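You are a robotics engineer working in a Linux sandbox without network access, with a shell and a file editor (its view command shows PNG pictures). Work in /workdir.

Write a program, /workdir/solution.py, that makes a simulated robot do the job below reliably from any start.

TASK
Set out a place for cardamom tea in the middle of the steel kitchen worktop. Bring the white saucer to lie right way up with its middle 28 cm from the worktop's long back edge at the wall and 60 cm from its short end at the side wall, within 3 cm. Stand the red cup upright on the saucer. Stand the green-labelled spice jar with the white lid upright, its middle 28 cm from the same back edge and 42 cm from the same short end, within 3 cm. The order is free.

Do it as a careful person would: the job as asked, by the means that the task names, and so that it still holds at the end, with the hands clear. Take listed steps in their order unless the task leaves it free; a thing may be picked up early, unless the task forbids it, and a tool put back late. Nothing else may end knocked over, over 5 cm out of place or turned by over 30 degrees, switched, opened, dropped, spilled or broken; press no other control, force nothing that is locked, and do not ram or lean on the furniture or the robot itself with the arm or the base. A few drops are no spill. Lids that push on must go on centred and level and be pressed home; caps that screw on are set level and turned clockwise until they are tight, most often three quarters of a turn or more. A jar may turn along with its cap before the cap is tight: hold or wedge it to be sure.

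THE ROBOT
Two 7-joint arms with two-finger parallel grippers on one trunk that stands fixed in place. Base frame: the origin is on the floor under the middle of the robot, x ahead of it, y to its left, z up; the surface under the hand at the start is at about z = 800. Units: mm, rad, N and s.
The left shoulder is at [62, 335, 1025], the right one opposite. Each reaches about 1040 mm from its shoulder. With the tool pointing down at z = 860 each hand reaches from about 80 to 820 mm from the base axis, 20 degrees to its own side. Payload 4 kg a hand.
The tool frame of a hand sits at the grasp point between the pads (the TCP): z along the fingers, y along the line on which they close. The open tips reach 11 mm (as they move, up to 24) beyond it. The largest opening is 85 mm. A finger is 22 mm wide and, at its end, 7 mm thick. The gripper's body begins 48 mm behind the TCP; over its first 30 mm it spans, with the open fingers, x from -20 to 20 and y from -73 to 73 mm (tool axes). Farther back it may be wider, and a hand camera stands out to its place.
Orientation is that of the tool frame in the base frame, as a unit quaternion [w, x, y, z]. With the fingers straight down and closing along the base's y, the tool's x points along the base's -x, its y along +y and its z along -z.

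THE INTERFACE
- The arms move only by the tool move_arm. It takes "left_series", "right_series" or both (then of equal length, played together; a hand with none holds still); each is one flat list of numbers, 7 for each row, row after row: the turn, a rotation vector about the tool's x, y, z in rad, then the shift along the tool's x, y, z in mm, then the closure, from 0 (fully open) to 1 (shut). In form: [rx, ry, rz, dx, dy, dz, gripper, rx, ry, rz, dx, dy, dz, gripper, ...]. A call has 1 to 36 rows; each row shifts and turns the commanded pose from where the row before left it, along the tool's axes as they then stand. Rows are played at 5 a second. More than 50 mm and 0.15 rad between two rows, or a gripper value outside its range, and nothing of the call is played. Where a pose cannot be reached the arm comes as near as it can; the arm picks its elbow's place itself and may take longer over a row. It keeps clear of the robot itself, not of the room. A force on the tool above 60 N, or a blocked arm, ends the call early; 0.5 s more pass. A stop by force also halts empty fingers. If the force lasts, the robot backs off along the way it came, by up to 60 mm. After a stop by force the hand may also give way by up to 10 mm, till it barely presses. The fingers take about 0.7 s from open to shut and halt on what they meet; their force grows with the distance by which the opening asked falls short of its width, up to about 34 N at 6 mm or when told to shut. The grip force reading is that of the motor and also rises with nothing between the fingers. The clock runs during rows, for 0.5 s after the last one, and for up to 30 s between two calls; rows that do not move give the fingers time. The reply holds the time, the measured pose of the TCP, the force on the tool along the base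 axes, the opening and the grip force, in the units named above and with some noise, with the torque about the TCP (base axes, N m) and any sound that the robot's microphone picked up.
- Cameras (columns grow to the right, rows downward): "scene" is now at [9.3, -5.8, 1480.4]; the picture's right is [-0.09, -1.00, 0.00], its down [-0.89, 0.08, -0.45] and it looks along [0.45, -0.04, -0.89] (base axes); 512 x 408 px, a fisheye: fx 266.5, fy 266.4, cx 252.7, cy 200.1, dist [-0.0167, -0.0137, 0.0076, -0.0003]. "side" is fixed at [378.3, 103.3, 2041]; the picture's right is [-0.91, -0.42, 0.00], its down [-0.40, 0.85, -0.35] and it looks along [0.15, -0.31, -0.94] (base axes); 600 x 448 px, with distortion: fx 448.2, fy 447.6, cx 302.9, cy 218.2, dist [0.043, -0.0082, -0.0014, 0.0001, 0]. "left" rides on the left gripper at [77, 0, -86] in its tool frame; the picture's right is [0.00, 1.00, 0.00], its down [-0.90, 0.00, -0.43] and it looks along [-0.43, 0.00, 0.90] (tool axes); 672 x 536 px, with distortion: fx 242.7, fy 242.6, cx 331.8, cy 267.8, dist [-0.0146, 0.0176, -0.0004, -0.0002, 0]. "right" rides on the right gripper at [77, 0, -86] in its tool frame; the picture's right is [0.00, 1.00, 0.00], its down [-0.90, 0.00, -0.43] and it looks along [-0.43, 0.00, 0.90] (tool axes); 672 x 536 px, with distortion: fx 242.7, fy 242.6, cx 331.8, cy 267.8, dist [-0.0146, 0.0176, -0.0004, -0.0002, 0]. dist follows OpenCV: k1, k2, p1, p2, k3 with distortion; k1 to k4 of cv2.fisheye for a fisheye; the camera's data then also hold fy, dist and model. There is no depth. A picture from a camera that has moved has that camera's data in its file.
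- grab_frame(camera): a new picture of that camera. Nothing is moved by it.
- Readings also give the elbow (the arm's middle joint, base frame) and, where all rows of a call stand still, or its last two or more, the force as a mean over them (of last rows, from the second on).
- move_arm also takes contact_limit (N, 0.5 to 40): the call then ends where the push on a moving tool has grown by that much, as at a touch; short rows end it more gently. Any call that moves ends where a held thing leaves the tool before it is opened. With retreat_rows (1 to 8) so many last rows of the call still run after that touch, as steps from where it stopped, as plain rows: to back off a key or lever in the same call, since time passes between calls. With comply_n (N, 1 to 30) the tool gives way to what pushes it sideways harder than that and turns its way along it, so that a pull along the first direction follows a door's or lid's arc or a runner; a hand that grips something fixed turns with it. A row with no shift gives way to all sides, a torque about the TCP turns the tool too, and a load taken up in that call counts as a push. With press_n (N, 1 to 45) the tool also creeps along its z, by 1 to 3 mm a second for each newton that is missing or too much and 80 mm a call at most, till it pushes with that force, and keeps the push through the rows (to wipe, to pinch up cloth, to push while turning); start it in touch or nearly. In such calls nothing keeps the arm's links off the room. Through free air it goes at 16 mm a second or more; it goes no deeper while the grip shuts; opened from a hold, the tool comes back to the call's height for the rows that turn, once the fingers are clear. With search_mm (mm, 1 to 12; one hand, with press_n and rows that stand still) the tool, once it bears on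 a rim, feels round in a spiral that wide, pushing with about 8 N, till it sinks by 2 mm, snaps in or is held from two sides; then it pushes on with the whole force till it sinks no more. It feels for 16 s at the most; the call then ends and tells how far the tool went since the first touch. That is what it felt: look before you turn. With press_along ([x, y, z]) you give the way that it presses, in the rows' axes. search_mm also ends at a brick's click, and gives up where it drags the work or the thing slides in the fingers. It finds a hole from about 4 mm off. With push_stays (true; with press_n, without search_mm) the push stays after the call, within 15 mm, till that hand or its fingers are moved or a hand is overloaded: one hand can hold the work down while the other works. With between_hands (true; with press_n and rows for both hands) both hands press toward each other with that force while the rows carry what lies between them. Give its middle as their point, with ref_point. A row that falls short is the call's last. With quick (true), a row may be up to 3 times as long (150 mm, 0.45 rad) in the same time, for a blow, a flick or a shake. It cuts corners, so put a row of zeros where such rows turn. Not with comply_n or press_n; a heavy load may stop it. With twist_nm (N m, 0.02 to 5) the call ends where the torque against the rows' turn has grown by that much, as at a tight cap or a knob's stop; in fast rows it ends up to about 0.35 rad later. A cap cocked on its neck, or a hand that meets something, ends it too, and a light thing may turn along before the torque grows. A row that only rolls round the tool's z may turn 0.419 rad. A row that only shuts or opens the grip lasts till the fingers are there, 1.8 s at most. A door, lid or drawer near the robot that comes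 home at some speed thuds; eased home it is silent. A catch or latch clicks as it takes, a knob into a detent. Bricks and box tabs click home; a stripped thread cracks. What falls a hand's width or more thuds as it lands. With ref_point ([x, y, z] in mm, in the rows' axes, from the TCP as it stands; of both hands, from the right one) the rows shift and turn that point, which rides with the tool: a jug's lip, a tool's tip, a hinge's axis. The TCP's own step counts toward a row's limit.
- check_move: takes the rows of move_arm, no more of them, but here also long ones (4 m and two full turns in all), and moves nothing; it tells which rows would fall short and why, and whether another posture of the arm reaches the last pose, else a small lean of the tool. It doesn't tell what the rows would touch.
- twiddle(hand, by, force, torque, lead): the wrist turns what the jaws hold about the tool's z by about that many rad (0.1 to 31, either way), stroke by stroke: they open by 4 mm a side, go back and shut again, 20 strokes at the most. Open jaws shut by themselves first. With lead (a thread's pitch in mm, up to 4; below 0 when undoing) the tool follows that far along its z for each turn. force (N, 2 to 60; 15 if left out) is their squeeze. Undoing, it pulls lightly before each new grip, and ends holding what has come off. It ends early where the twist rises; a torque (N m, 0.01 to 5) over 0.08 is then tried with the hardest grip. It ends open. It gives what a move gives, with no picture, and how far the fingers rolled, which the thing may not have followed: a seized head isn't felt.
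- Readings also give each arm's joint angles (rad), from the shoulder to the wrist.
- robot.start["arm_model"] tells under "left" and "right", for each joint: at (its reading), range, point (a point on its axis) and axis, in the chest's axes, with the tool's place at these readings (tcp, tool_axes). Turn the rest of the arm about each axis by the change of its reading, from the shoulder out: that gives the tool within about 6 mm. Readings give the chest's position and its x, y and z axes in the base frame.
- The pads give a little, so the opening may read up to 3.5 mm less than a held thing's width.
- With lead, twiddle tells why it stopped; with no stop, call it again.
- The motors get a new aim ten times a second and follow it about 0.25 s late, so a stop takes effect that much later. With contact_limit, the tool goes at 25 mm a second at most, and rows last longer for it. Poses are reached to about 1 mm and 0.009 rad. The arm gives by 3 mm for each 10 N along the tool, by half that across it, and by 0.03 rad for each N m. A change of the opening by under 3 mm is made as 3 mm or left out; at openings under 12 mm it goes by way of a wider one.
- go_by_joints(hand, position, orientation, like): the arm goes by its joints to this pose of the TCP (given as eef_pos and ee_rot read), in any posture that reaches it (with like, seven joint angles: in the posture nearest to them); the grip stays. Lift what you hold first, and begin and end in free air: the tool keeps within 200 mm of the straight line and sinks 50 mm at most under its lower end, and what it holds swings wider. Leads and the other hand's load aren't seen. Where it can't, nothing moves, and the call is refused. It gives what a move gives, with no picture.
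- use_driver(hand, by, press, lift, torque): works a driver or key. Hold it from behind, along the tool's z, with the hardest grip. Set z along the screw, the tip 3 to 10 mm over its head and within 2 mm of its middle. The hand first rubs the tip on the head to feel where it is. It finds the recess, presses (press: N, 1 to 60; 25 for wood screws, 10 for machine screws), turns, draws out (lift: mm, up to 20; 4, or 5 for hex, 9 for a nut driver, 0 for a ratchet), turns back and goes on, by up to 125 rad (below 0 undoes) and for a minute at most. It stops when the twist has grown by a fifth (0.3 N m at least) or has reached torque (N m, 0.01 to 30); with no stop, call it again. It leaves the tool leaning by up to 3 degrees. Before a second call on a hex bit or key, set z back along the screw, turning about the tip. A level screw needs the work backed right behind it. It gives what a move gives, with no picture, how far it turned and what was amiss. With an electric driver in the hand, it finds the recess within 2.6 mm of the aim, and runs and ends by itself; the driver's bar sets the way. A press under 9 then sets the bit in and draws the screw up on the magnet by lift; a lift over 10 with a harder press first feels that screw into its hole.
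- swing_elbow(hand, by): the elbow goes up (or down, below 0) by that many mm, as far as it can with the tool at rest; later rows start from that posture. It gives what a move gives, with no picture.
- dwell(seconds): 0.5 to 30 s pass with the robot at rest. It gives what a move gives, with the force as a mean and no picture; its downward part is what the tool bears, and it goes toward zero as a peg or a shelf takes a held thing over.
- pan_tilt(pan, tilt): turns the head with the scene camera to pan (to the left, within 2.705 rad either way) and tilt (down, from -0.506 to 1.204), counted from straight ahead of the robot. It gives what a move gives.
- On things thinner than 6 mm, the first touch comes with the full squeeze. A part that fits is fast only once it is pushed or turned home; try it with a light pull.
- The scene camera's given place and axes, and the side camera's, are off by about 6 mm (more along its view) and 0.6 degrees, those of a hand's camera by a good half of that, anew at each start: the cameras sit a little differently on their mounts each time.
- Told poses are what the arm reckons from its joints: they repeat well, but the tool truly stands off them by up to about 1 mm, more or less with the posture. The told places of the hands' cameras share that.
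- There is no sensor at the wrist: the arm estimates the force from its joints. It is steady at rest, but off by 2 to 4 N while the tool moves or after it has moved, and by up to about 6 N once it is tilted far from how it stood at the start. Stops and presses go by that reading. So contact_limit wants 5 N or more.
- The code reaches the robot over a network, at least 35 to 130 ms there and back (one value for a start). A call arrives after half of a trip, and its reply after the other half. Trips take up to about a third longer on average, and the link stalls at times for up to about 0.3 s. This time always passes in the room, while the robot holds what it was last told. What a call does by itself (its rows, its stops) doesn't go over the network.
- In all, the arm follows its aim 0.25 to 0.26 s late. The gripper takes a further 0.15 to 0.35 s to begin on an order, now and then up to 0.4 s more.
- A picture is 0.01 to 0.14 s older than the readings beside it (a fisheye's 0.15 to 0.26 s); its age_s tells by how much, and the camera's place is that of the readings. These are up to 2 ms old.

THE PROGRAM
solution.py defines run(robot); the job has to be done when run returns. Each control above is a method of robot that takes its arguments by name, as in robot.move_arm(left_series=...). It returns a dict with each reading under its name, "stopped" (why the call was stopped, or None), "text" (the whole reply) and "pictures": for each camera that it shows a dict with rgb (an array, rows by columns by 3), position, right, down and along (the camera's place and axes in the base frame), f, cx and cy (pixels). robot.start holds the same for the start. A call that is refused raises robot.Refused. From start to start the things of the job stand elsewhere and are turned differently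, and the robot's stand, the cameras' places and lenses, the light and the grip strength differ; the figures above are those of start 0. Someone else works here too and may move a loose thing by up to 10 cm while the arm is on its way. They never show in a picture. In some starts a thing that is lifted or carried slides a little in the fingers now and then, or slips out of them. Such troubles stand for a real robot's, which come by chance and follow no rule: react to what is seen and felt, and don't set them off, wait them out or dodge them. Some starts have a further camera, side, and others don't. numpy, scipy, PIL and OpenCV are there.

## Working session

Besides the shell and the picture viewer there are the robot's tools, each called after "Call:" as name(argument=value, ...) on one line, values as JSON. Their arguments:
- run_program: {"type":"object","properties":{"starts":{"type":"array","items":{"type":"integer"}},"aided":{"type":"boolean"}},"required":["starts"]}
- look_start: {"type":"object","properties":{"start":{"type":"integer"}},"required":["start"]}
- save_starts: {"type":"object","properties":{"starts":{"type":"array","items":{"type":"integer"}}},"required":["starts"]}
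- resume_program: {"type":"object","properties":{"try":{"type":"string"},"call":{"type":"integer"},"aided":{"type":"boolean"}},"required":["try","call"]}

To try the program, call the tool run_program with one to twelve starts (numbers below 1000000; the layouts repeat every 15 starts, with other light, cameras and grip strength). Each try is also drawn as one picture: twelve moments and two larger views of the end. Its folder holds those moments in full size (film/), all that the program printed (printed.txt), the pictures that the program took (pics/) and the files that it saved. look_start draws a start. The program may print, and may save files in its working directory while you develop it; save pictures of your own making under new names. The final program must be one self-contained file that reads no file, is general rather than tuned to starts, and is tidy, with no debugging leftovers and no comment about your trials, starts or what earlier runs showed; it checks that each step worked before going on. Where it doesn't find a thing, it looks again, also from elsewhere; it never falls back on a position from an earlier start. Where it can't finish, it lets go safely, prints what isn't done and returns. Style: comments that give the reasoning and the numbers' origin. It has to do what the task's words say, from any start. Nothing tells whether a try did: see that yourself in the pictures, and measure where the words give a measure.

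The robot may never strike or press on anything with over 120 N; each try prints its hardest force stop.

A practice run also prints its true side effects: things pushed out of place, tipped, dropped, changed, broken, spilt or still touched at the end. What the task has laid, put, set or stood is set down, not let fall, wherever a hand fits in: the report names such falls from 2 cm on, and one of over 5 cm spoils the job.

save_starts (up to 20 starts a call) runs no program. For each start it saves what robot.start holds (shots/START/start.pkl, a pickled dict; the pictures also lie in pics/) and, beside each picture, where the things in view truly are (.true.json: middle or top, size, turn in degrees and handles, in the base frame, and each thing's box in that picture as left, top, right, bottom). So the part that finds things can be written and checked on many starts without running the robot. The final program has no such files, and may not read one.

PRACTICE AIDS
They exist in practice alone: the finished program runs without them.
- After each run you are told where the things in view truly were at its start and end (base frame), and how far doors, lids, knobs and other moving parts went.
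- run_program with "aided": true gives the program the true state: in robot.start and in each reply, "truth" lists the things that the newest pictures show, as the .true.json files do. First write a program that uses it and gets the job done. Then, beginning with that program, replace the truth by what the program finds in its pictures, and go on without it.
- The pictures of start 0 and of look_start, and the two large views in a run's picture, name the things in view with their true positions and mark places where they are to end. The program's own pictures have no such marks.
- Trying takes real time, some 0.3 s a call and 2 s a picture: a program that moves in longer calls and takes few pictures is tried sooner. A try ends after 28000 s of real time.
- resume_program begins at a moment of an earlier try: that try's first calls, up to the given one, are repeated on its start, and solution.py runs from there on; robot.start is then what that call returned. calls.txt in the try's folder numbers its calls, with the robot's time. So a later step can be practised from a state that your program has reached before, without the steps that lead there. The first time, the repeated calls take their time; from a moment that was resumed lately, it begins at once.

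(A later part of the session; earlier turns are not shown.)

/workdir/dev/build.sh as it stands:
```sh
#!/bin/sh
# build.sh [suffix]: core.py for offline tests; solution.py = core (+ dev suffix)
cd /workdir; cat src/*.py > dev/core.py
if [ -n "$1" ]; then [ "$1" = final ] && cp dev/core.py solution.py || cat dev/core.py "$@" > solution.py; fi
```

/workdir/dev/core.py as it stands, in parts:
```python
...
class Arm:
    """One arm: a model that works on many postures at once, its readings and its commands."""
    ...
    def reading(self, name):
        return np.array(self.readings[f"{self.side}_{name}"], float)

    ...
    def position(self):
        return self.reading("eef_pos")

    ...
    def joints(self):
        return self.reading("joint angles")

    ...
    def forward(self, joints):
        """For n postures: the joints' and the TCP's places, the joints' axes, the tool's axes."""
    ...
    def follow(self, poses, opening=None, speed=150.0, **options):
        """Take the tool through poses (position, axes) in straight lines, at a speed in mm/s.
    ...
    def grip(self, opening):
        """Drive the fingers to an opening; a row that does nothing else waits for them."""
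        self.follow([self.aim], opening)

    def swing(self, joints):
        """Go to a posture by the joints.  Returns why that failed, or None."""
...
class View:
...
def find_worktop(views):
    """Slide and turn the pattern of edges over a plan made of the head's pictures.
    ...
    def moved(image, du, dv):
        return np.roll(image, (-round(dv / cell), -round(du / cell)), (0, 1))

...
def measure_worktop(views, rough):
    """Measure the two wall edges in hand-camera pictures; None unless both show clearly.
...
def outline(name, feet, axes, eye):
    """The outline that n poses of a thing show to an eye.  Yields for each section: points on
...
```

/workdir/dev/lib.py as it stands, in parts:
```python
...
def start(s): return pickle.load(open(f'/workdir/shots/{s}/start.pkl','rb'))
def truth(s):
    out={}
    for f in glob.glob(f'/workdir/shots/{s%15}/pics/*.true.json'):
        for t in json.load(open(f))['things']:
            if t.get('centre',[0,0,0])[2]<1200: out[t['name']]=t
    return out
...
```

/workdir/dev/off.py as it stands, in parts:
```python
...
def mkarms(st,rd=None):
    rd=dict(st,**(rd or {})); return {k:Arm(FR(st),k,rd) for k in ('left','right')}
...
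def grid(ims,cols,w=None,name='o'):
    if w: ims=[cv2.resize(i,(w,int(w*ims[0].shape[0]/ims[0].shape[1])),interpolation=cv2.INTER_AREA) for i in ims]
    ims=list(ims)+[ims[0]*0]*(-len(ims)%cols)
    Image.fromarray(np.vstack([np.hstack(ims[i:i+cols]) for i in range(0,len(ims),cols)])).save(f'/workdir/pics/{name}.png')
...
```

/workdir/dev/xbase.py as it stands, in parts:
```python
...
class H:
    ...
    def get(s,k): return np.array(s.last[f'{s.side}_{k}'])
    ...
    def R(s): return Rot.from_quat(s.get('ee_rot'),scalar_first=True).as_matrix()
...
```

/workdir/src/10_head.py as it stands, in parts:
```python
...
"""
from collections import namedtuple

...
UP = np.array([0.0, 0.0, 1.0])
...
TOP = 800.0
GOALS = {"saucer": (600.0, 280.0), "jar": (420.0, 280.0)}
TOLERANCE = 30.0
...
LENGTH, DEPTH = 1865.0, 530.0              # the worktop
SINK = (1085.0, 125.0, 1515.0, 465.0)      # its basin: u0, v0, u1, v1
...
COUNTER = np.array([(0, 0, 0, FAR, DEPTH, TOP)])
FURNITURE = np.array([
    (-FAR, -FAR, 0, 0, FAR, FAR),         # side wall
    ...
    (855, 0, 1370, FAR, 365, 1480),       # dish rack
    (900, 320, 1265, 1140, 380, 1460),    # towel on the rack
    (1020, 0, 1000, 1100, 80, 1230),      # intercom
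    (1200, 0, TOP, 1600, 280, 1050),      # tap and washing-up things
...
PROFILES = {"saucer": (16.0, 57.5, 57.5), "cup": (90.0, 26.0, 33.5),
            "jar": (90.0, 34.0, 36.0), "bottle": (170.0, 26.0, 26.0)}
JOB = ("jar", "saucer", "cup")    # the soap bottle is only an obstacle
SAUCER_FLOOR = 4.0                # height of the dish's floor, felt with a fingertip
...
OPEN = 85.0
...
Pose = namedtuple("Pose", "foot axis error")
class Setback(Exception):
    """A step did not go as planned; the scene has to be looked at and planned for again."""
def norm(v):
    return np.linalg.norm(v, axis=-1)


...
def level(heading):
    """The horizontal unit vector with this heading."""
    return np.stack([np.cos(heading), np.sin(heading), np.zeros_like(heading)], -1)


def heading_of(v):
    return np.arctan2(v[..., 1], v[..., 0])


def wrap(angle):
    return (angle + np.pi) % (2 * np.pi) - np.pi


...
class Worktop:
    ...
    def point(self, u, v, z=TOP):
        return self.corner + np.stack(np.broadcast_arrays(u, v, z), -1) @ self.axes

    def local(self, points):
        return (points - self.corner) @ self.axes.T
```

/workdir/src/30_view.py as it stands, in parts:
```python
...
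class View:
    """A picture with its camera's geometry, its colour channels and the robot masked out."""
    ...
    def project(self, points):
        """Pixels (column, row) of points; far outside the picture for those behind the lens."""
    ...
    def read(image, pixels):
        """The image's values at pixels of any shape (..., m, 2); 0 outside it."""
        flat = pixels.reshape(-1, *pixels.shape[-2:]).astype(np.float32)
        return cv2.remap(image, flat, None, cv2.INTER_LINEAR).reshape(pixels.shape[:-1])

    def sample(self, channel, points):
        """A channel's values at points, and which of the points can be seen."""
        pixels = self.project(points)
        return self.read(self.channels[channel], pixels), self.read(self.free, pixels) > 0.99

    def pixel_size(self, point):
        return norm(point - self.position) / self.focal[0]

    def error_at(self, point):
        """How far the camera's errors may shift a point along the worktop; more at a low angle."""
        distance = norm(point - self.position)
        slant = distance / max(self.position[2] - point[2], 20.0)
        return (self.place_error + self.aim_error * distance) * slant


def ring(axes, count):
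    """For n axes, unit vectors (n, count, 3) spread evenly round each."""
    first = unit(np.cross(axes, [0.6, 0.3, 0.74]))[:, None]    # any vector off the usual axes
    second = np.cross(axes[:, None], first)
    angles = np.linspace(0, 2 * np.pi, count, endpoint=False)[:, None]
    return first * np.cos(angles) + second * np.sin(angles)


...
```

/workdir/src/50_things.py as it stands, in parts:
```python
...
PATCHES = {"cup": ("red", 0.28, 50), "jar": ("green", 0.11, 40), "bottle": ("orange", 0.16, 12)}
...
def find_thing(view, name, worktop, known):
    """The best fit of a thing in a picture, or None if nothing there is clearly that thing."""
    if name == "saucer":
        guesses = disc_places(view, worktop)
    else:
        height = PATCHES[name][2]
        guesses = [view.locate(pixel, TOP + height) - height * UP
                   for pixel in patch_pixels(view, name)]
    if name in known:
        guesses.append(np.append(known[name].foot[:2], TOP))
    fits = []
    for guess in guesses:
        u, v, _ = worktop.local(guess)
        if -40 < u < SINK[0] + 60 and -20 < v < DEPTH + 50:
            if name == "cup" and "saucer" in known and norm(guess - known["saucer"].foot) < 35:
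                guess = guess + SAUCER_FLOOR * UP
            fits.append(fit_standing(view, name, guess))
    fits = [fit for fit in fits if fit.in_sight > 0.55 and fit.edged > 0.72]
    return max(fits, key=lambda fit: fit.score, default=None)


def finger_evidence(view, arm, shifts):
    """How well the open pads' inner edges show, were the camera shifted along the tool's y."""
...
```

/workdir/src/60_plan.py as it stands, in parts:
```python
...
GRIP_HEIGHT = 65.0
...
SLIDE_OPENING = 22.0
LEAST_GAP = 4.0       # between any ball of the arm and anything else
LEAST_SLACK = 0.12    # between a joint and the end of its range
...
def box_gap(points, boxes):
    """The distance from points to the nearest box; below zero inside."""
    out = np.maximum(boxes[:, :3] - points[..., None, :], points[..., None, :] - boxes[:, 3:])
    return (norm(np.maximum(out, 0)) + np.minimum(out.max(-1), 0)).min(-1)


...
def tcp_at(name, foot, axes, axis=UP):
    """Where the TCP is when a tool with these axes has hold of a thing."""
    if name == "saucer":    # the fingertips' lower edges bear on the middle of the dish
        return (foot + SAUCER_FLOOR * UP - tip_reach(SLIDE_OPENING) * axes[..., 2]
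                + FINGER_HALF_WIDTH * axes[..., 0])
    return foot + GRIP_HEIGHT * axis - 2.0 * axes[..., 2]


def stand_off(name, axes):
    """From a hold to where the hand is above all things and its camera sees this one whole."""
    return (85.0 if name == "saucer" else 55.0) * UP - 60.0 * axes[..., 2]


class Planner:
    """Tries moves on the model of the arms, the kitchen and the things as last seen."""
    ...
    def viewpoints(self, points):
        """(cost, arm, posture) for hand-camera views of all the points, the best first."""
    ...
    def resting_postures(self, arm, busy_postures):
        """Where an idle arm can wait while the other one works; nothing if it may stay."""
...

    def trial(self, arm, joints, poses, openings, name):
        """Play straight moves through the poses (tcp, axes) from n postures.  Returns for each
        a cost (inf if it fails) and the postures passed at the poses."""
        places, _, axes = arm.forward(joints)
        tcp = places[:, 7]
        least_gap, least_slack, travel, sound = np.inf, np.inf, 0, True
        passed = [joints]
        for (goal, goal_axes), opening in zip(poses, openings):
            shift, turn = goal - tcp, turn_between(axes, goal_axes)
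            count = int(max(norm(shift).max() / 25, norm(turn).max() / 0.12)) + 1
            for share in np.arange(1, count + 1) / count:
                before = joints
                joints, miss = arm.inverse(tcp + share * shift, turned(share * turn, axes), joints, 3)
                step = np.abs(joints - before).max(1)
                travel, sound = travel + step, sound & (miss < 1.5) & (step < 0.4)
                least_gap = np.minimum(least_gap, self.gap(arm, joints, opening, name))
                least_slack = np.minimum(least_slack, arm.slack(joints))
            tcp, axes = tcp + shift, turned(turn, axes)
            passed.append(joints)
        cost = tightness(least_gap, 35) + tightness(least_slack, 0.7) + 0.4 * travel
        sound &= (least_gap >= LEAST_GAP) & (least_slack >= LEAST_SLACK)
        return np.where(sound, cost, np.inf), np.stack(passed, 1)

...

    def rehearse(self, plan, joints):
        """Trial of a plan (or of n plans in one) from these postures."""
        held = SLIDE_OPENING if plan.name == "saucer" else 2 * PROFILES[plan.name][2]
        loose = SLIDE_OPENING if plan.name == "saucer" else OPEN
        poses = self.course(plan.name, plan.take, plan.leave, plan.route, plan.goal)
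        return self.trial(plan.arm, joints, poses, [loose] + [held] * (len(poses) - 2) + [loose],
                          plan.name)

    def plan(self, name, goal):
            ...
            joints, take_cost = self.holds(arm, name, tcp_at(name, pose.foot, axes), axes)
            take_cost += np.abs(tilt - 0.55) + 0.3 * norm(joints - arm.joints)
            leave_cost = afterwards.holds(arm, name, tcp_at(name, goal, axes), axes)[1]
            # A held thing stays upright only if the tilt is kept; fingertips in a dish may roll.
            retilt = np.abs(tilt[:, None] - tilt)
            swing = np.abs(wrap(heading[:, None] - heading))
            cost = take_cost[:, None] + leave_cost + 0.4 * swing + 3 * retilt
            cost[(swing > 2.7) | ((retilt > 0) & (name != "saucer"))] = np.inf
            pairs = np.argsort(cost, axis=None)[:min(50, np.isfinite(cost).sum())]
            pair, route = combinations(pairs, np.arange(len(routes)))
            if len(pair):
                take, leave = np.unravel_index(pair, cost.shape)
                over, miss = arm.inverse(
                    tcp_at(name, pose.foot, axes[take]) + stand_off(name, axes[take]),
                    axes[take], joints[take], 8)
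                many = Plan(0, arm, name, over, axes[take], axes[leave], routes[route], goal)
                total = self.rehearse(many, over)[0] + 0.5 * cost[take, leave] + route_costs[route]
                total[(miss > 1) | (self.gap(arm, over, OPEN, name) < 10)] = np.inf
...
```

```bash
cd /workdir/src; cat > 70_job.py <<'E'
# ---------------------------------------------------------------------------------------------
# The job
# ---------------------------------------------------------------------------------------------

TOUCH = 7.0                 # a contact limit safely above the force estimate's 2 to 4 N of drift
ON_GOAL = TOLERANCE / 2     # the other half of the tolerance is left for errors of measurement
ON_SAUCER = 12.0            # within this of the middle, the cup stands on the dish's flat floor
MOUNT_SHIFTS = np.arange(-7.0, 7.1, 0.25)    # twice the stated error of a hand camera's place


class Job:
    def __init__(self, robot):
        self.robot = robot
        self.readings = dict(robot.start)
        self.arms = {side: Arm(robot, side, self.readings) for side in ("left", "right")}
        self.mount_evidence = {side: -1e-3 * np.abs(MOUNT_SHIFTS) for side in self.arms}
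        self.things = {}
        self.planner = Planner(self.arms, None, self.things)

    @property
    def worktop(self):
        return self.planner.worktop

    # ----- looking -----

    def view(self, camera):
        """A new picture.  The jaws clear the jar by only 6 mm a side, so a hand camera's sideways
        error is measured on the open fingers and taken out."""
        picture = self.robot.grab_frame(camera=camera)["pictures"][camera]
        view = View(camera, picture, self.arms)
        if not view.on_hand:
            return view
        if self.arms[camera].opening > OPEN - 2:
            evidence = finger_evidence(view, self.arms[camera], MOUNT_SHIFTS)
            self.mount_evidence[camera] += np.maximum(evidence, 0)
        shift = MOUNT_SHIFTS[self.mount_evidence[camera].argmax()]
        return View(camera, picture, self.arms, np.array([0, shift, 0]))

    def head_view(self, pan, tilt=0.8):
        self.readings.update(self.robot.pan_tilt(pan=float(np.clip(pan, -2.7, 2.7)), tilt=tilt))
        return self.view("scene")

    def look(self, view, names=("saucer", "cup", "jar", "bottle")):
        """Bring the things' poses up to date from a picture; returns the names that it shows."""
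        shown = set()
        for name in names:
            old = self.things.get(name)
            fit = find_thing(view, name, self.worktop, self.things)
            if fit is not None:
                shown.add(name)
                new = Pose(fit.foot, fit.axis, view.error_at(fit.foot) / fit.in_sight)
                # A poorer view only overrules a better one where the thing has plainly moved.
                if (old is None or new.error < max(1.3 * old.error, 7)
                        or norm(new.foot - old.foot) > 1.5 * new.error + old.error):
                    self.things[name] = new
        return shown

    def check(self, arm, name):
        """Look at a thing that ought to be right before the hand's camera."""
        if name not in self.look(self.view(arm.side)):
            self.things.pop(name, None)
            raise Setback(f"the {name} is not where it was expected")

    def hand_view(self, points):
        """Take a hand camera to where it sees these points; None if neither can get there."""
        for _, arm, posture in self.planner.viewpoints(np.array(points)):
            try:
                self.make_way(arm, posture[None])
                self.go(arm, posture)
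                return self.view(arm.side)
            except Setback as setback:
                print("Trying another viewpoint:", setback)
        return None

    def survey(self):
        """Find the worktop roughly with the head, then measure its corner with a hand camera."""
        views = []
        for pans in ((-0.9, 0.0, 0.9), (1.8, 2.7, -2.7, -1.8)):
            views += [self.head_view(pan) for pan in pans]
            self.planner.worktop, share = find_worktop(views)
            if share > 0.3:    # with the arms in the way, about half of the edges show
                break
        if share < 0.15:
            raise Setback("the worktop was not found")
        for view in views:
            self.look(view)
        for arm in self.arms.values():
            self.duck_out(arm)
        views = []
        for u, v in (([0, 0, 500], [0, 450, 0]), ([0, 0], [100, 500]), ([300, 900], [0, 0]),
                     ([0, 0, 300], [0, 300, 0])):
            view = self.hand_view(self.worktop.point(np.array(u), np.array(v)))
            views += [view] if view else []
            measured = measure_worktop(views, self.worktop) if view else None
            if measured:
                self.planner.worktop = measured
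                for view in views:
                    self.look(view)
                return
        raise Setback("the worktop's edges at the walls were not found")

    def search(self, name):
        """Look for a thing with the head, the side camera if there is one, then the hands."""
        middle = self.worktop.point(SINK[0] / 2, DEPTH / 2)
        if name in self.look(self.head_view(heading_of(middle))):
            return
        if "side" in self.robot.start["pictures"] and name in self.look(self.view("side")):
            return
        for u in (540, 180, 900):
            view = self.hand_view(self.worktop.point(np.array([u - 180, u + 180, u, u]),
                                                     np.array([300, 300, 100, DEPTH])))
            if view and name in self.look(view):
                return

    def locate(self, name):
        """Know where a thing is as well as a hand camera can tell; False if it is not found."""
        for _ in range(3):
            if name not in self.things:
                self.search(name)
            if name not in self.things or self.things[name].error < 12:
                break
            # A bigger error than any view's, so that the new look counts.
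            foot = self.things[name].foot
            view = self.hand_view(foot + 90 * level(np.arange(4) * np.pi / 2))
            if view and name not in self.look(view):
                del self.things[name]
            else:
                break
        return name in self.things

    # ----- moving the empty hand -----

    def duck_out(self, arm):
        """An arm that begins under the rack goes down and straight out, so that the towel slips
        off it and is not dragged along the rail."""
        places = self.worktop.local(arm.forward(arm.joints)[0][0])
        if box_gap(np.linspace(places[3], places[5], 9), np.array([TOWEL])).min() < 100:
            arm.shift(min(TOP + 125 - arm.position[2], 0) * UP, speed=60)    # still over cup and jar
            arm.shift(max(TOWEL[4] + 100 - places[5, 1], 0) * self.worktop.axes[1], speed=60)

    def go(self, arm, posture):
        way = self.planner.way(arm, posture)
        if way is None:
            raise Setback(f"no free way for the {arm.side} arm")
        for stage in way:
            stopped = arm.swing(stage)
            if stopped:
                raise Setback(f"the {arm.side} arm did not get there: {stopped}")

    def make_way(self, arm, postures):
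        """Move the other arm off the space that this one is about to use."""
        idle, setback = self.planner.other(arm), None
        for posture in self.planner.resting_postures(idle, postures):
            try:
                return self.go(idle, posture)
            except Setback as failure:
                setback = failure
        if setback:
            raise setback

    # ----- moving a thing -----

    def execute(self, plan):
        """Bring the hand over the thing and, if all is still as planned for, move it."""
        arm, name = plan.arm, plan.name
        planned_for = dict(self.things)
        self.make_way(arm, self.planner.rehearse(plan, plan.joints[None])[1][0])
        self.go(arm, plan.joints)
        self.confirm(plan, planned_for)
        # Someone may still move it, so look once more with the fingertips just above it.
        away = stand_off(name, plan.take)
        hold = tcp_at(name, self.things[name].foot, plan.take)
        arm.follow([(hold + away * 52 / away[2], plan.take)], speed=100)
        try:
            self.confirm(plan, planned_for)
            (self.slide if name == "saucer" else self.carry)(plan)
        finally:
            self.withdraw(arm, name)
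        self.check(arm, name)

    def confirm(self, plan, planned_for):
        self.check(plan.arm, plan.name)
        for name, pose in self.things.items():
            old = planned_for.get(name)
            if old is None or norm(pose.foot - old.foot) > 10 + old.error:
                raise Setback(f"the {name} is not where it was")
        if np.isinf(self.planner.rehearse(plan, plan.arm.joints[None], leeway=1.0)[0][0]):
            raise Setback(f"the move planned for the {plan.name} is no longer clear")

    def withdraw(self, arm, name):
        """Back off the way the hand came, and leave the fingers open."""
        away = stand_off(name, arm.aim[1])
        height = tcp_at(name, TOP * UP, arm.aim[1])[2] + away[2]
        arm.shift(away * np.clip((height - arm.aim[0][2]) / away[2], 0, 1.3), speed=100)
        if arm.asked_opening < OPEN:
            arm.grip(OPEN)

    def slide(self, plan):
        """Set two fingertips in the saucer and draw it along the worktop."""
        arm = plan.arm
        course = self.planner.course("saucer", plan.take, plan.leave, plan.route, plan.goal)
        floor = course[0][0]
        arm.grip(SLIDE_OPENING)
        arm.follow([(floor + 22 * UP, plan.take)], speed=60)
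        touched = arm.follow([(floor - 6 * UP, plan.take)], speed=12, contact_limit=TOUCH)
        above = arm.position[2] - floor[2]
        if not touched or above > 5:
            raise Setback("the fingertips did not come down on the saucer's floor")
        # The arm gives 0.3 mm a newton, so a millimetre more is a press of about 3 N.
        press = (above - 1.0) * UP
        for tcp, axes in course[2:5]:
            if arm.follow([(tcp + press, axes)], speed=60):
                self.things.pop("saucer")
                raise Setback("the saucer stuck on its way")
            foot = plan.goal + tcp - tcp_at("saucer", plan.goal, axes)
            self.things["saucer"] = Pose(foot, UP, 25.0)
            if ("saucer" in self.look(self.view(arm.side))
                    and norm(self.things["saucer"].foot - foot) > 40):
                raise Setback("the saucer stayed behind")
        # It trails the fingertips until they meet the dish's slope; draw it on by that much.
        for _ in range(3):
            pose = self.things["saucer"]
            if pose.error > 20 or norm(plan.goal - pose.foot) < 3:
                break
            arm.shift(plan.goal - pose.foot, speed=30)
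            self.things["saucer"] = Pose(plan.goal, UP, 25.0)
            self.look(self.view(arm.side))

    def carry(self, plan):
        """Take the cup or the jar, carry it low, and set it down by touch."""
        arm, name = plan.arm, plan.name
        course = self.planner.course(name, plan.take, plan.leave, plan.route, plan.goal)
        if arm.follow(course[:1], speed=25, contact_limit=TOUCH):
            raise Setback(f"the hand met something on its way round the {name}")
        self.view(arm.side)
        height, foot_radius, top_radius = PROFILES[name]
        width = 2 * np.interp(GRIP_HEIGHT, (0, height), (foot_radius, top_radius))
        arm.grip(width - 9)
        print("grip", width, arm.opening, arm.reading("grasp_force"))
        self.view(arm.side)
        for pose in course[1:5]:
            stopped = arm.follow([pose], speed=90)
            self.view(arm.side)
            if stopped:
                arm.grip(OPEN)
                self.things.pop(name)
                raise Setback(stopped)
        arm.follow([(course[5][0] - 8 * UP, plan.leave)], speed=12, contact_limit=TOUCH)
        print("set down", arm.position - course[5][0])
        self.view(arm.side)
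        arm.grip(OPEN)
        self.things[name] = Pose(plan.goal, UP, 20.0)

    # ----- deciding what to do -----

    def goal(self, name):
        if name == "cup":
            return self.things["saucer"].foot + SAUCER_FLOOR * UP
        return self.worktop.point(*GOALS[name])

    def done(self, name):
        pose = self.things.get(name)
        if pose is None or pose.axis[2] < 0.9 or (name == "cup" and not self.done("saucer")):
            return False
        return norm((pose.foot - self.goal(name))[:2]) < (ON_SAUCER if name == "cup" else ON_GOAL)

    def next_plan(self):
        ready = [name for name in JOB if name in self.things and not self.done(name)
                 and (name != "cup" or self.done("saucer"))]
        plans = []
        for name in ready:
            plan = self.planner.plan(name, self.goal(name))
            if plan and plan.cost < 7:
                return plan
            plans += [plan] if plan else []
        return min(plans, key=lambda plan: plan.cost, default=None)

    def work(self):
        self.survey()
        for _ in range(12):
            for name in JOB:
                self.locate(name)
            if all(self.done(name) for name in JOB):
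                view = self.hand_view([self.goal("jar"), self.goal("saucer")])
                self.look(view)
                if all(self.done(name) for name in JOB):
                    return
            plan = self.next_plan()
            if plan is None:
                return
            try:
                self.execute(plan)
            except Setback as setback:
                print("Planning again:", setback)


def run(robot):
    Job(robot).work()
E
python - <<'E'
def sub(p,*prs):
    s=open('/workdir/src/'+p).read()
    for a,b in zip(prs[::2],prs[1::2]):
        assert s.count(a)==1,(p,a,s.count(a)); s=s.replace(a,b)
    open('/workdir/src/'+p,'w').write(s)
sub('10_head.py',"    (900, 320, 1265, 1140, 380, 1460),    # towel on the rack\n","    TOWEL,                                # hanging from the rack\n","FURNITURE = np","TOWEL = (900, 320, 1265, 1140, 380, 1460)\nFURNITURE = np")
sub('60_plan.py',"def trial(self, arm, joints, poses, openings, name):","def trial(self, arm, joints, poses, openings, name, leeway):",
"(least_gap >= LEAST_GAP) & (least_slack >= LEAST_SLACK)","(least_gap >= LEAST_GAP - 6 * leeway) & (least_slack >= LEAST_SLACK - 0.09 * leeway)",
"(step < 0.4)","(step < 0.4 + leeway)",
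"def rehearse(self, plan, joints):","def rehearse(self, plan, joints, leeway=0.0):","                          plan.name)","                          plan.name, leeway)",
'''            pairs = np.argsort(cost, axis=None)[:min(50, np.isfinite(cost).sum())]
''','''            # The best pairs of holds are much alike, so some others are tried along with them.
            ranked = np.argsort(cost, axis=None)[:np.isfinite(cost).sum()]
            pairs = np.r_[ranked[:25], self.random.permutation(ranked[25:600])[:35]]
''')
sub('30_view.py','''    def sample(self, channel, points):
        """A channel's values at points, and which of the points can be seen."""
        pixels = self.project(points)
        return self.read(self.channels[channel], pixels), self.read(self.free, pixels) > 0.99
''','''    def sample(self, channel, points):
        """A channel's values at points, and which of the points can be seen."""
        pixels = self.project(points)
        return self.read(self.channels[channel], pixels), self.read(self.free, pixels) > 0.99

    def without(self, mask):
        """This view with more pixels hidden."""
        view = copy.copy(self)
        view.free = self.free * (1 - cv2.dilate(mask.astype(np.float32), np.ones((5, 5))))
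        return view
''')
sub('10_head.py',"from collections","import copy\nfrom collections")
sub('50_things.py','''    if name == "saucer":
        guesses = disc''','''    # What has the colour of another thing may be standing in front of this one.
    for other, (channel, least, _) in PATCHES.items():
        if other != name and (name, other) != ("jar", "bottle"):    # the label has orange on it
            view = view.without(view.channels[channel] > least)
    if name == "saucer":
        if "jar" in known:    # from close by, the white lid looks as big as the saucer
            height, _, radius = PROFILES["jar"]
            jar = known["jar"]
            lid = view.project(jar.foot + height * jar.axis + radius * ring(jar.axis[None], 16)[0])
            if np.abs(lid).max() < 5000:
                view = view.without(cv2.fillConvexPoly(0 * view.free, lid.astype(np.int32), 1))
        guesses = disc''')
sub('70_job.py','names=("saucer", "cup", "jar", "bottle")','names=("jar", "saucer", "cup", "bottle")')
E
cat > ../dev/sub.py <<'E'
def sub(p,*prs):
    s=open('/workdir/src/'+p).read()
    for a,b in zip(prs[::2],prs[1::2]):
        assert s.count(a)==1,(p,a,s.count(a)); s=s.replace(a,b)
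    open('/workdir/src/'+p,'w').write(s)
def between(p,a,b,new):
    s=open('/workdir/src/'+p).read(); i=s.index(a); j=s.index(b,i) if b else len(s)
    open('/workdir/src/'+p,'w').write(s[:i]+new+s[j:])
E
cat > ../dev/log.py <<'E'

# ===== development logging =====
import pickle as _pk, time as _t, traceback as _tb, io as _io, sys as _sys
np.set_printoptions(suppress=True, precision=1, linewidth=200)
_N={'saucer':'saucer','cup':'cup','cardamom jar':'jar','hand soap bottle':'bottle'}
_OUT=[];_SHORT=[]
def _log(*a):
    _OUT.append(' '.join(str(x) for x in a))
_print=print
def print(*a):
    _log('!!',*a); _SHORT.append(' '.join(str(x) for x in a)[:170])
class _R:
    def __init__(s,r): s.r=r; s.start=r.start; s.Refused=r.Refused; s.log=[]; s.truth={}; s.job=None; s.n=0; s.maxf=0; s.take(r.start)
    def take(s,rep):
        for t in rep.get('truth',[]):
            if t['name'] in _N and t['centre'][2]<1300: s.truth[_N[t['name']]]=dict(t,n=s.n)
            elif t['name'] in('kitchen counter','dish cloth'): s.truth[t['name']]=t
    def __getattr__(s,k):
        def f(**kw):
            s.n+=1
            try: rep=getattr(s.r,k)(**kw)
            except s.Refused as e: _log(s.n,k,'REFUSED',e); raise
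            s.take(rep)
            if k=='grab_frame':
                j=s.job; p=dict(rep['pictures'][kw['camera']]); p['rgb']=cv2.imencode('.png',p['rgb'])[1]
                s.log.append(dict(n=s.n,cam=kw['camera'],pic=p,rd={a:b for a,b in j.readings.items() if a not in('pictures','truth','text','arm_model')},truth=dict(s.truth),things={a:tuple(b) for a,b in j.things.items()},ev={a:b.copy() for a,b in j.mount_evidence.items()},by=_sys._getframe(2).f_code.co_name))
                _log(s.n,'pic',kw['camera'],s.log[-1]['by'],*[f"{a}:{t['centre']}t{t['tilt']}" for a,t in s.truth.items() if a in JOB and t['n']==s.n])
            elif k in('move_arm','go_by_joints'):
                h=kw.get('hand') or ('left' if 'left_series' in kw else 'right'); s.maxf=max(s.maxf,norm(np.array(rep[h+'_contact_force'])))
                _log(s.n,k[:4],h,'t',rep['time_s'],rep[h+'_eef_pos'],'F',rep[h+'_contact_force'],'w',rep[h+'_grip_width'],rep[h+'_grasp_force'],('dq %.2f'%np.abs(np.array(kw['like'])-rep[h+'_joint angles']).max()) if 'like' in kw else '',(rep['stopped'] or '')[:130],*[l for l in rep['text'].split('\n') if 'sound' in l or 'heard' in l])
            return {a:b for a,b in rep.items() if a!='truth'}
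        return f
_look=Job.look;_exec=Job.execute;_surv=Job.survey;_init=Job.__init__
def _i(self,robot): _init(self,robot); robot.job=self
def _l(self,view,*a,**k):
    old=dict(self.things); r=_look(self,view,*a,**k); o=[]
    for n in r:
        p=self.things[n]; t=self.robot.truth.get(n); c=p.foot+p.axis*PROFILES[n][0]/2
        o.append(f"{n}{'*' if p is not old.get(n) else ''}{' LYING' if p.axis[2]<.9 else ''} e{p.error:.0f} "+(f"d{c-t['centre']}" if t else f"{c}"))
    _log('   look',view.name,*o); return r
def _e(self,p):
    top=self.worktop;f=lambda R:(round(np.degrees(wrap(heading_of(R[:,2])-top.heading))),round(np.degrees(np.arccos(-R[2,2]))))
    _log(f'PLAN {p.name} {p.arm.side} c{p.cost:.1f} {f(p.take)}->{f(p.leave)} from{top.local(self.things[p.name].foot)} via{top.local(p.route).round().astype(int).tolist()} to{top.local(p.goal)}')
    return _exec(self,p)
def _s(self):
    _surv(self); t=self.robot.truth.get('kitchen counter')
    _log('FRAME',self.worktop.point(550,270)-(t['top'] if t else 0),np.degrees(self.worktop.heading))
Job.look=_l;Job.execute=_e;Job.survey=_s;Job.__init__=_i
_run=run
def run(robot):
    r=_R(robot); t=_t.process_time()
    try: _run(r)
    except Exception: _SHORT.append(_tb.format_exc()); _log(_tb.format_exc())
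    _log('cpu',round(_t.process_time()-t),'maxF',round(r.maxf,1),'mount',{a:MOUNT_SHIFTS[b.argmax()] for a,b in r.job.mount_evidence.items()})
    open('trace.txt','w').write('\n'.join(_OUT)+'\n'); _print('\n'.join(_SHORT[-8:]))
    _pk.dump(dict(start={a:b for a,b in robot.start.items() if a!='pictures'},log=r.log),open('log.pkl','wb'))
E
cd ../dev; ./build.sh dev/log.py
```

```text
(no output)
```

Call:
run_program(starts=[0,5,12], aided=true)

```text
start 0: the program ran to its end; ended at 255 s after 134 calls; force stops 0; side effects: none; picture: runs/004_start0/film.png
truly, at the start (base frame, mm): saucer middle [778.0, 19.0, 808.0], turned -43.0 degrees; kitchen counter top [730.0, -300.0, 800.0], turned -90.0 degrees; cup middle [511.0, -551.0, 845.0], turned -91.0 degrees; cardamom jar middle [722.0, -802.0, 845.0], turned -64.0 degrees; cup middle [710.0, 440.0, 1429.0], turned -90.0 degrees; cup middle [705.0, 355.0, 1423.0], turned -90.0 degrees; cup middle [705.0, 530.0, 1426.0], turned -90.0 degrees
truly, at the end (base frame, mm): saucer middle [722.0, -251.0, 808.0], turned -58.0 degrees; kitchen counter top [730.0, -300.0, 800.0], turned -90.0 degrees; cup middle [723.0, -251.0, 849.0], turned -76.0 degrees; cardamom jar middle [722.0, -802.0, 845.0], turned -64.0 degrees; hand soap bottle middle [920.0, -368.0, 885.0], turned -90.0 degrees; cup middle [710.0, 440.0, 1429.0], turned -90.0 degrees; cup middle [705.0, 355.0, 1423.0], turned -90.0 degrees; cup middle [705.0, 530.0, 1426.0], turned -90.0 degrees
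truly, parts that move: right pantry door turns from 0 (shut) to 105 (open) degrees: 0 at the start, 0 to 0 on the way, 0 at the end
Planning again: the jar is not where it was expected
Planning again: the jar is not where it was expected
Planning again: the jar is not where it was expected
Planning again: the jar is not where it was expected
Planning again: the jar is not where it was expected
Planning again: the jar is not where it was expected
Planning again: the jar is not where it was expected
Planning again: the jar is not where it was expected

start 5: the program ran to its end; ended at 193 s after 124 calls; force stops 0; side effects: none; picture: runs/004_start5/film.png
truly, at the start (base frame, mm): saucer middle [128.0, 748.0, 808.0], turned 103.0 degrees; kitchen counter top [550.0, 780.0, 800.0], turned 0.0 degrees; cup middle [325.0, 825.0, 845.0], turned 41.0 degrees; cardamom jar middle [603.0, 565.0, 845.0], turned -93.0 degrees; intercom handset middle [40.0, 997.0, 1120.0], turned 0.0 degrees; hand soap bottle middle [360.0, 970.0, 885.0], turned 0.0 degrees; dish cloth middle [45.0, 710.0, 1379.0], its own corners [[-24.0, 699.0, 1372.0], [135.0, 712.0, 1355.0], [41.0, 749.0, 1317.0], [-64.0, 709.0, 1306.0]], 26% lying open; kitchen tap lever middle [-281.0, 947.0, 844.0], turned to -0.0 degrees (shut 0.0, open 55.0)
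truly, at the end (base frame, mm): saucer middle [494.0, 769.0, 808.0], turned 38.0 degrees; kitchen counter top [550.0, 780.0, 800.0], turned 0.0 degrees; cup middle [499.0, 767.0, 849.0], turned 9.0 degrees; cardamom jar middle [675.0, 766.0, 845.0], turned -93.0 degrees; hand soap bottle middle [360.0, 970.0, 885.0], turned 0.0 degrees
truly, parts that move: kitchen tap lever turns from 0 (shut) to 55 (open) degrees: -0 at the start, -0 to -0 on the way, -0 at the end; left pantry door turns from 0 (shut) to 105 (open) degrees: 0 at the start, 0 to 0 on the way, 0 at the end
grip 70.88888888888889 71.2 29.8
set down [ 0.  -0.5  0.1]
grip 62.83333333333333 65.6 34.5
set down [ 0.4  0.1 -3.6]

start 12: the program ran to its end; ended at 244 s after 142 calls; force stops 0; side effects: none; picture: runs/004_start12/film.png
truly, at the start (base frame, mm): saucer middle [591.0, 311.0, 808.0], turned -135.0 degrees; kitchen counter top [870.0, 163.0, 800.0], turned -45.0 degrees; cup middle [710.0, 144.0, 845.0], turned -167.0 degrees; cardamom jar middle [998.0, 7.0, 845.0], turned -95.0 degrees; dish cloth middle [483.0, 446.0, 1373.0], its own corners [[396.0, 509.0, 1374.0], [546.0, 366.0, 1397.0], [565.0, 370.0, 1276.0], [412.0, 526.0, 1276.0]], 18% lying open; cup middle [389.0, 608.0, 1423.0], turned -45.0 degrees; intercom handset middle [663.0, 677.0, 1120.0], turned -45.0 degrees; cup middle [332.0, 672.0, 1429.0], turned -45.0 degrees
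truly, at the end (base frame, mm): saucer middle [591.0, 311.0, 808.0], turned -135.0 degrees; kitchen counter top [870.0, 163.0, 800.0], turned -45.0 degrees; cup middle [710.0, 144.0, 845.0], turned -167.0 degrees; cardamom jar middle [998.0, 7.0, 845.0], turned -95.0 degrees; dish cloth middle [483.0, 446.0, 1373.0], its own corners [[396.0, 509.0, 1374.0], [546.0, 366.0, 1397.0], [565.0, 370.0, 1276.0], [412.0, 526.0, 1276.0]], 18% lying open; hand soap bottle middle [927.0, 374.0, 885.0], turned -45.0 degrees; tea glass middle [834.0, 339.0, 1499.0], turned -45.0 degrees
truly, parts that move: kitchen tap lever turns from 0 (shut) to 55 (open) degrees: -0 at the start, -0 to -0 on the way, -0 at the end; left tall wall cupboard door turns from 0 (shut) to 105 (open) degrees: 0 at the start, 0 to 0 on the way, 0 at the end; right tall wall cupboard door turns from 0 (shut) to 105 (open) degrees: 0 at the start, 0 to 0 on the way, 0 at the end
Planning again: the jar is not where it was expected
Planning again: the jar is not where it was expected
Planning again: the jar is not where it was expected
Planning again: the jar is not where it was expected
Planning again: the jar is not where it was expected
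Planning again: the jar is not where it was expected
Planning again: the jar is not where it was expected
Planning again: the jar is not where it was expected
```

```bash
cd /workdir/dev; grep -v "pic\|go_b" ../runs/004_start5/trace.txt | cut -c1-150 | head -60; tail -qn1 ../runs/004*/trace.txt; grep -h FRAME ../runs/004*/trace.txt; grep -ho "dq [0-9.]*" ../runs/004*/trace.txt | sort | tail -5 | tr '\n' ' '; cat >> off.py <<'E'
def load(run):
    D=pickle.load(open(f'/workdir/runs/{run}/log.pkl','rb')); D['s']=int(run.split('start')[1]); D['by']={e['n']:e for e in D['log']}; D['run']=run; return D
def mkview(D,e):
    p=dict(e['pic']); p['rgb']=cv2.imdecode(p['rgb'],1); A=mkarms(D['start'],e['rd'])
    sh=MOUNT_SHIFTS[D['log'][-1]['ev'][e['cam']].argmax()] if e['cam'] in A else 0
    v=View(e['cam'],p,A,np.array([0,sh,0])); v.rgb=p['rgb']; v.arms=A; return v
def draw(im,v,name,foot,axis,col=(255,0,255)):
    for pts,_,c,_,_ in outline(name,np.array([foot],float),np.array([axis],float),v.position):
        for x,y in v.project(pts[c]): cv2.circle(im,(int(round(x)),int(round(y))),1,col,-1)
def tfoot(e,n): t=e['truth'][n]; return np.array(t['centre'][:2]+[t['foot_top_z'][0]])
E
cat > t9.py <<'E'
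from off import *
ims=[]
for run,sel in (('004_start0',[('check',0)]),('004_start12',[('check',0),('check',1)]),('004_start5',[('check',1),('carry',0),('carry',3),('check',7),('carry',7),('carry',11)])):
    D=load(run)
    for by,i in sel:
        e=[e for e in D['log'] if e['by']==by and (run!='004_start0' or e['rd']['right_eef_pos'][1]<-650)][i]; v=mkview(D,e); im=v.rgb.copy()
        for n in JOB: draw(im,v,n,tfoot(e,n),UP)
        ims.append(im[90:490,86:586])
grid(ims,3)
E
python t9.py
```

```text
   look scene
   look scene cup* e35 d[20.5 20.5  0. ] jar* e33 d[27.1 15.2  0. ]
   look scene saucer* e27 d[-177.3  -21.3    0. ] cup e35 d[20.5 20.5  0. ] jar* e32 d[19.6 16.2  0. ]
   look scene saucer* e50 d[-3.7 18.3  0. ] jar* e33 d[7.  3.2 0. ]
   look scene saucer* e43 d[-1.   2.9  0. ]
   look scene
   look scene
15 move left t 21.7 [71.8, 804.4, 924.9] F [-0.8, 0.0, 0.7] w 85.1 0.0  
16 move left t 25.9 [79.0, 594.1, 924.8] F [-0.9, 1.2, 1.1] w 85.1 0.0  
   look left
FRAME [-5.8 -3.1  0. ] 179.6
   look left
   look scene saucer* e33 d[ 5.  24.9  0. ] jar* e32 d[19.  16.3  0. ]
   look left
   look scene saucer e33 d[ 5.  24.9  0. ] jar* e32 d[18.3 14.1  0. ]
   look left saucer* e7 d[ 494.1 -192.7    0. ]
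   look left saucer* e9 d[3.5 0.2 0. ] cup* e5 d[-0.5 -3.9  0. ]
PLAN saucer left c4.5 (0, 30)->(-75, 30) from[962.5 301.5 800. ] via[[839, 354, 800], [716, 347, 800]] to[600. 280. 800.]
   look left saucer* e4 d[2.  1.2 0. ]
37 move left t 70.8 [143.5, 749.5, 881.8] F [-0.7, 1.2, 0.2] w 85.1 0.1  
   look left saucer* e3 d[ 0.5 -0.8  0. ]
39 move left t 72.8 [143.8, 749.5, 882.3] F [-0.4, 0.9, 0.3] w 21.6 0.1  
40 move left t 74.0 [130.9, 747.0, 852.1] F [0.3, 0.7, 0.3] w 21.6 0.1  
41 move left t 77.0 [131.7, 747.3, 831.0] F [-0.2, 1.4, 0.0] w 21.6 0.1  stopped in row 12 (left hand): the force on the tool changed by as much as wa
42 move left t 80.8 [256.7, 693.1, 831.0] F [-2.5, 2.5, 1.5] w 21.6 0.1  
   look left
44 move left t 84.5 [379.7, 698.2, 831.1] F [-3.6, 1.3, 3.7] w 21.6 0.0  
   look left cup e5 d[-0.5 -3.9  0. ]
46 move left t 88.3 [495.1, 763.5, 831.2] F [-2.4, -0.8, 5.3] w 21.6 0.1  
   look left
48 move left t 90.8 [502.3, 735.5, 967.1] F [-1.8, 2.3, 0.1] w 21.6 0.0  
49 move left t 92.2 [502.3, 735.5, 967.2] F [-1.9, 2.1, 0.4] w 84.8 0.1  
   look left saucer* e4 d[-0.1 -1.7  0. ] cup* e5 d[ 4.4 -2.3  0. ]
   look scene cup e5 d[ 4.4 -2.3  0. ] jar* e32 d[20.8 16.4  0. ]
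   look left
   look scene jar* e32 d[19.8 15.9  0. ]
   look left
   look scene jar* e32 d[19.5 16.1  0. ]
   look left saucer e4 d[-0.1 -1.7  0. ] cup e5 d[ 4.4 -2.3  0. ]
PLAN saucer left c0.8 (-135, 30)->(-135, 30) from[609.5 251.  800. ] via[[606, 261, 800], [603, 270, 800]] to[600. 280. 800.]
   look left saucer* e4 d[-1.1 -0.7  0. ]
67 move left t 124.1 [473.3, 787.6, 881.8] F [-0.7, 1.7, 2.3] w 84.8 0.1  
   look left saucer* e4 d[-0.6 -1.2  0. ]
69 move left t 126.0 [473.3, 787.4, 881.8] F [-0.8, 1.4, 2.1] w 22.4 0.1  
70 move left t 127.1 [482.8, 794.5, 852.2] F [-1.5, -0.1, 2.1] w 22.4 0.2  
71 move left t 130.3 [482.5, 795.0, 830.7] F [-2.6, 0.0, 6.0] w 22.4 0.1  stopped in row 12 (left hand): the force on the tool changed by as much as w
72 move left t 131.0 [485.4, 785.0, 830.9] F [-1.5, 3.1, 2.8] w 22.4 0.4  
   look left
74 move left t 132.1 [488.2, 775.4, 830.7] F [-1.2, 1.3, 4.7] w 22.4 0.5  
   look left
76 move left t 133.1 [492.2, 766.1, 830.7] F [-1.8, 3.0, 4.5] w 22.4 0.1  
   look left
78 move left t 135.5 [470.6, 743.7, 967.6] F [-0.5, 1.5, 1.5] w 22.4 0.0  
79 move left t 137.3 [470.2, 743.9, 966.8] F [-1.6, 0.2, 2.1] w 84.8 0.1  
   look left saucer* e4 d[-0.8  0.2  0. ] jar* e9 d[-3.2 -0.7  0. ]
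PLAN jar left c2.3 (-150, 30)->(-150, 30) from[492.9 482.2 800. ] via[[469, 415, 832], [444, 347, 832]] to[420. 280. 800.]
   look left saucer* e5 d[ 2.2 -4.3  0. ] jar* e4 d[-1.7 -0.7  0. ]
83 move left t 145.9 [588.2, 557.1, 918.3] F [-1.2, 1.4, 1.3] w 84.8 0.1  
   look left saucer* e6 d[ 3.2 -4.8  0. ] jar* e3 d[-0.7 -0.2  0. ]
85 move left t 149.0 [601.8, 564.6, 866.2] F [-0.7, 0.6, 2.0] w 84.8 0.1  
cpu 91 maxF 5.1 mount {'left': np.float64(0.0), 'right': np.float64(2.25)}
cpu 71 maxF 4.8 mount {'left': np.float64(1.25), 'right': np.float64(-2.5)}
cpu 36 maxF 6.5 mount {'left': np.float64(1.75), 'right': np.float64(0.0)}
FRAME [4. 0. 0.] 89.8
FRAME [-8.7 -3.2  0. ] 135.0
FRAME [-5.8 -3.1  0. ] 179.6
dq 0.05 dq 0.06 dq 0.06 dq 0.06 dq 0.08 
```

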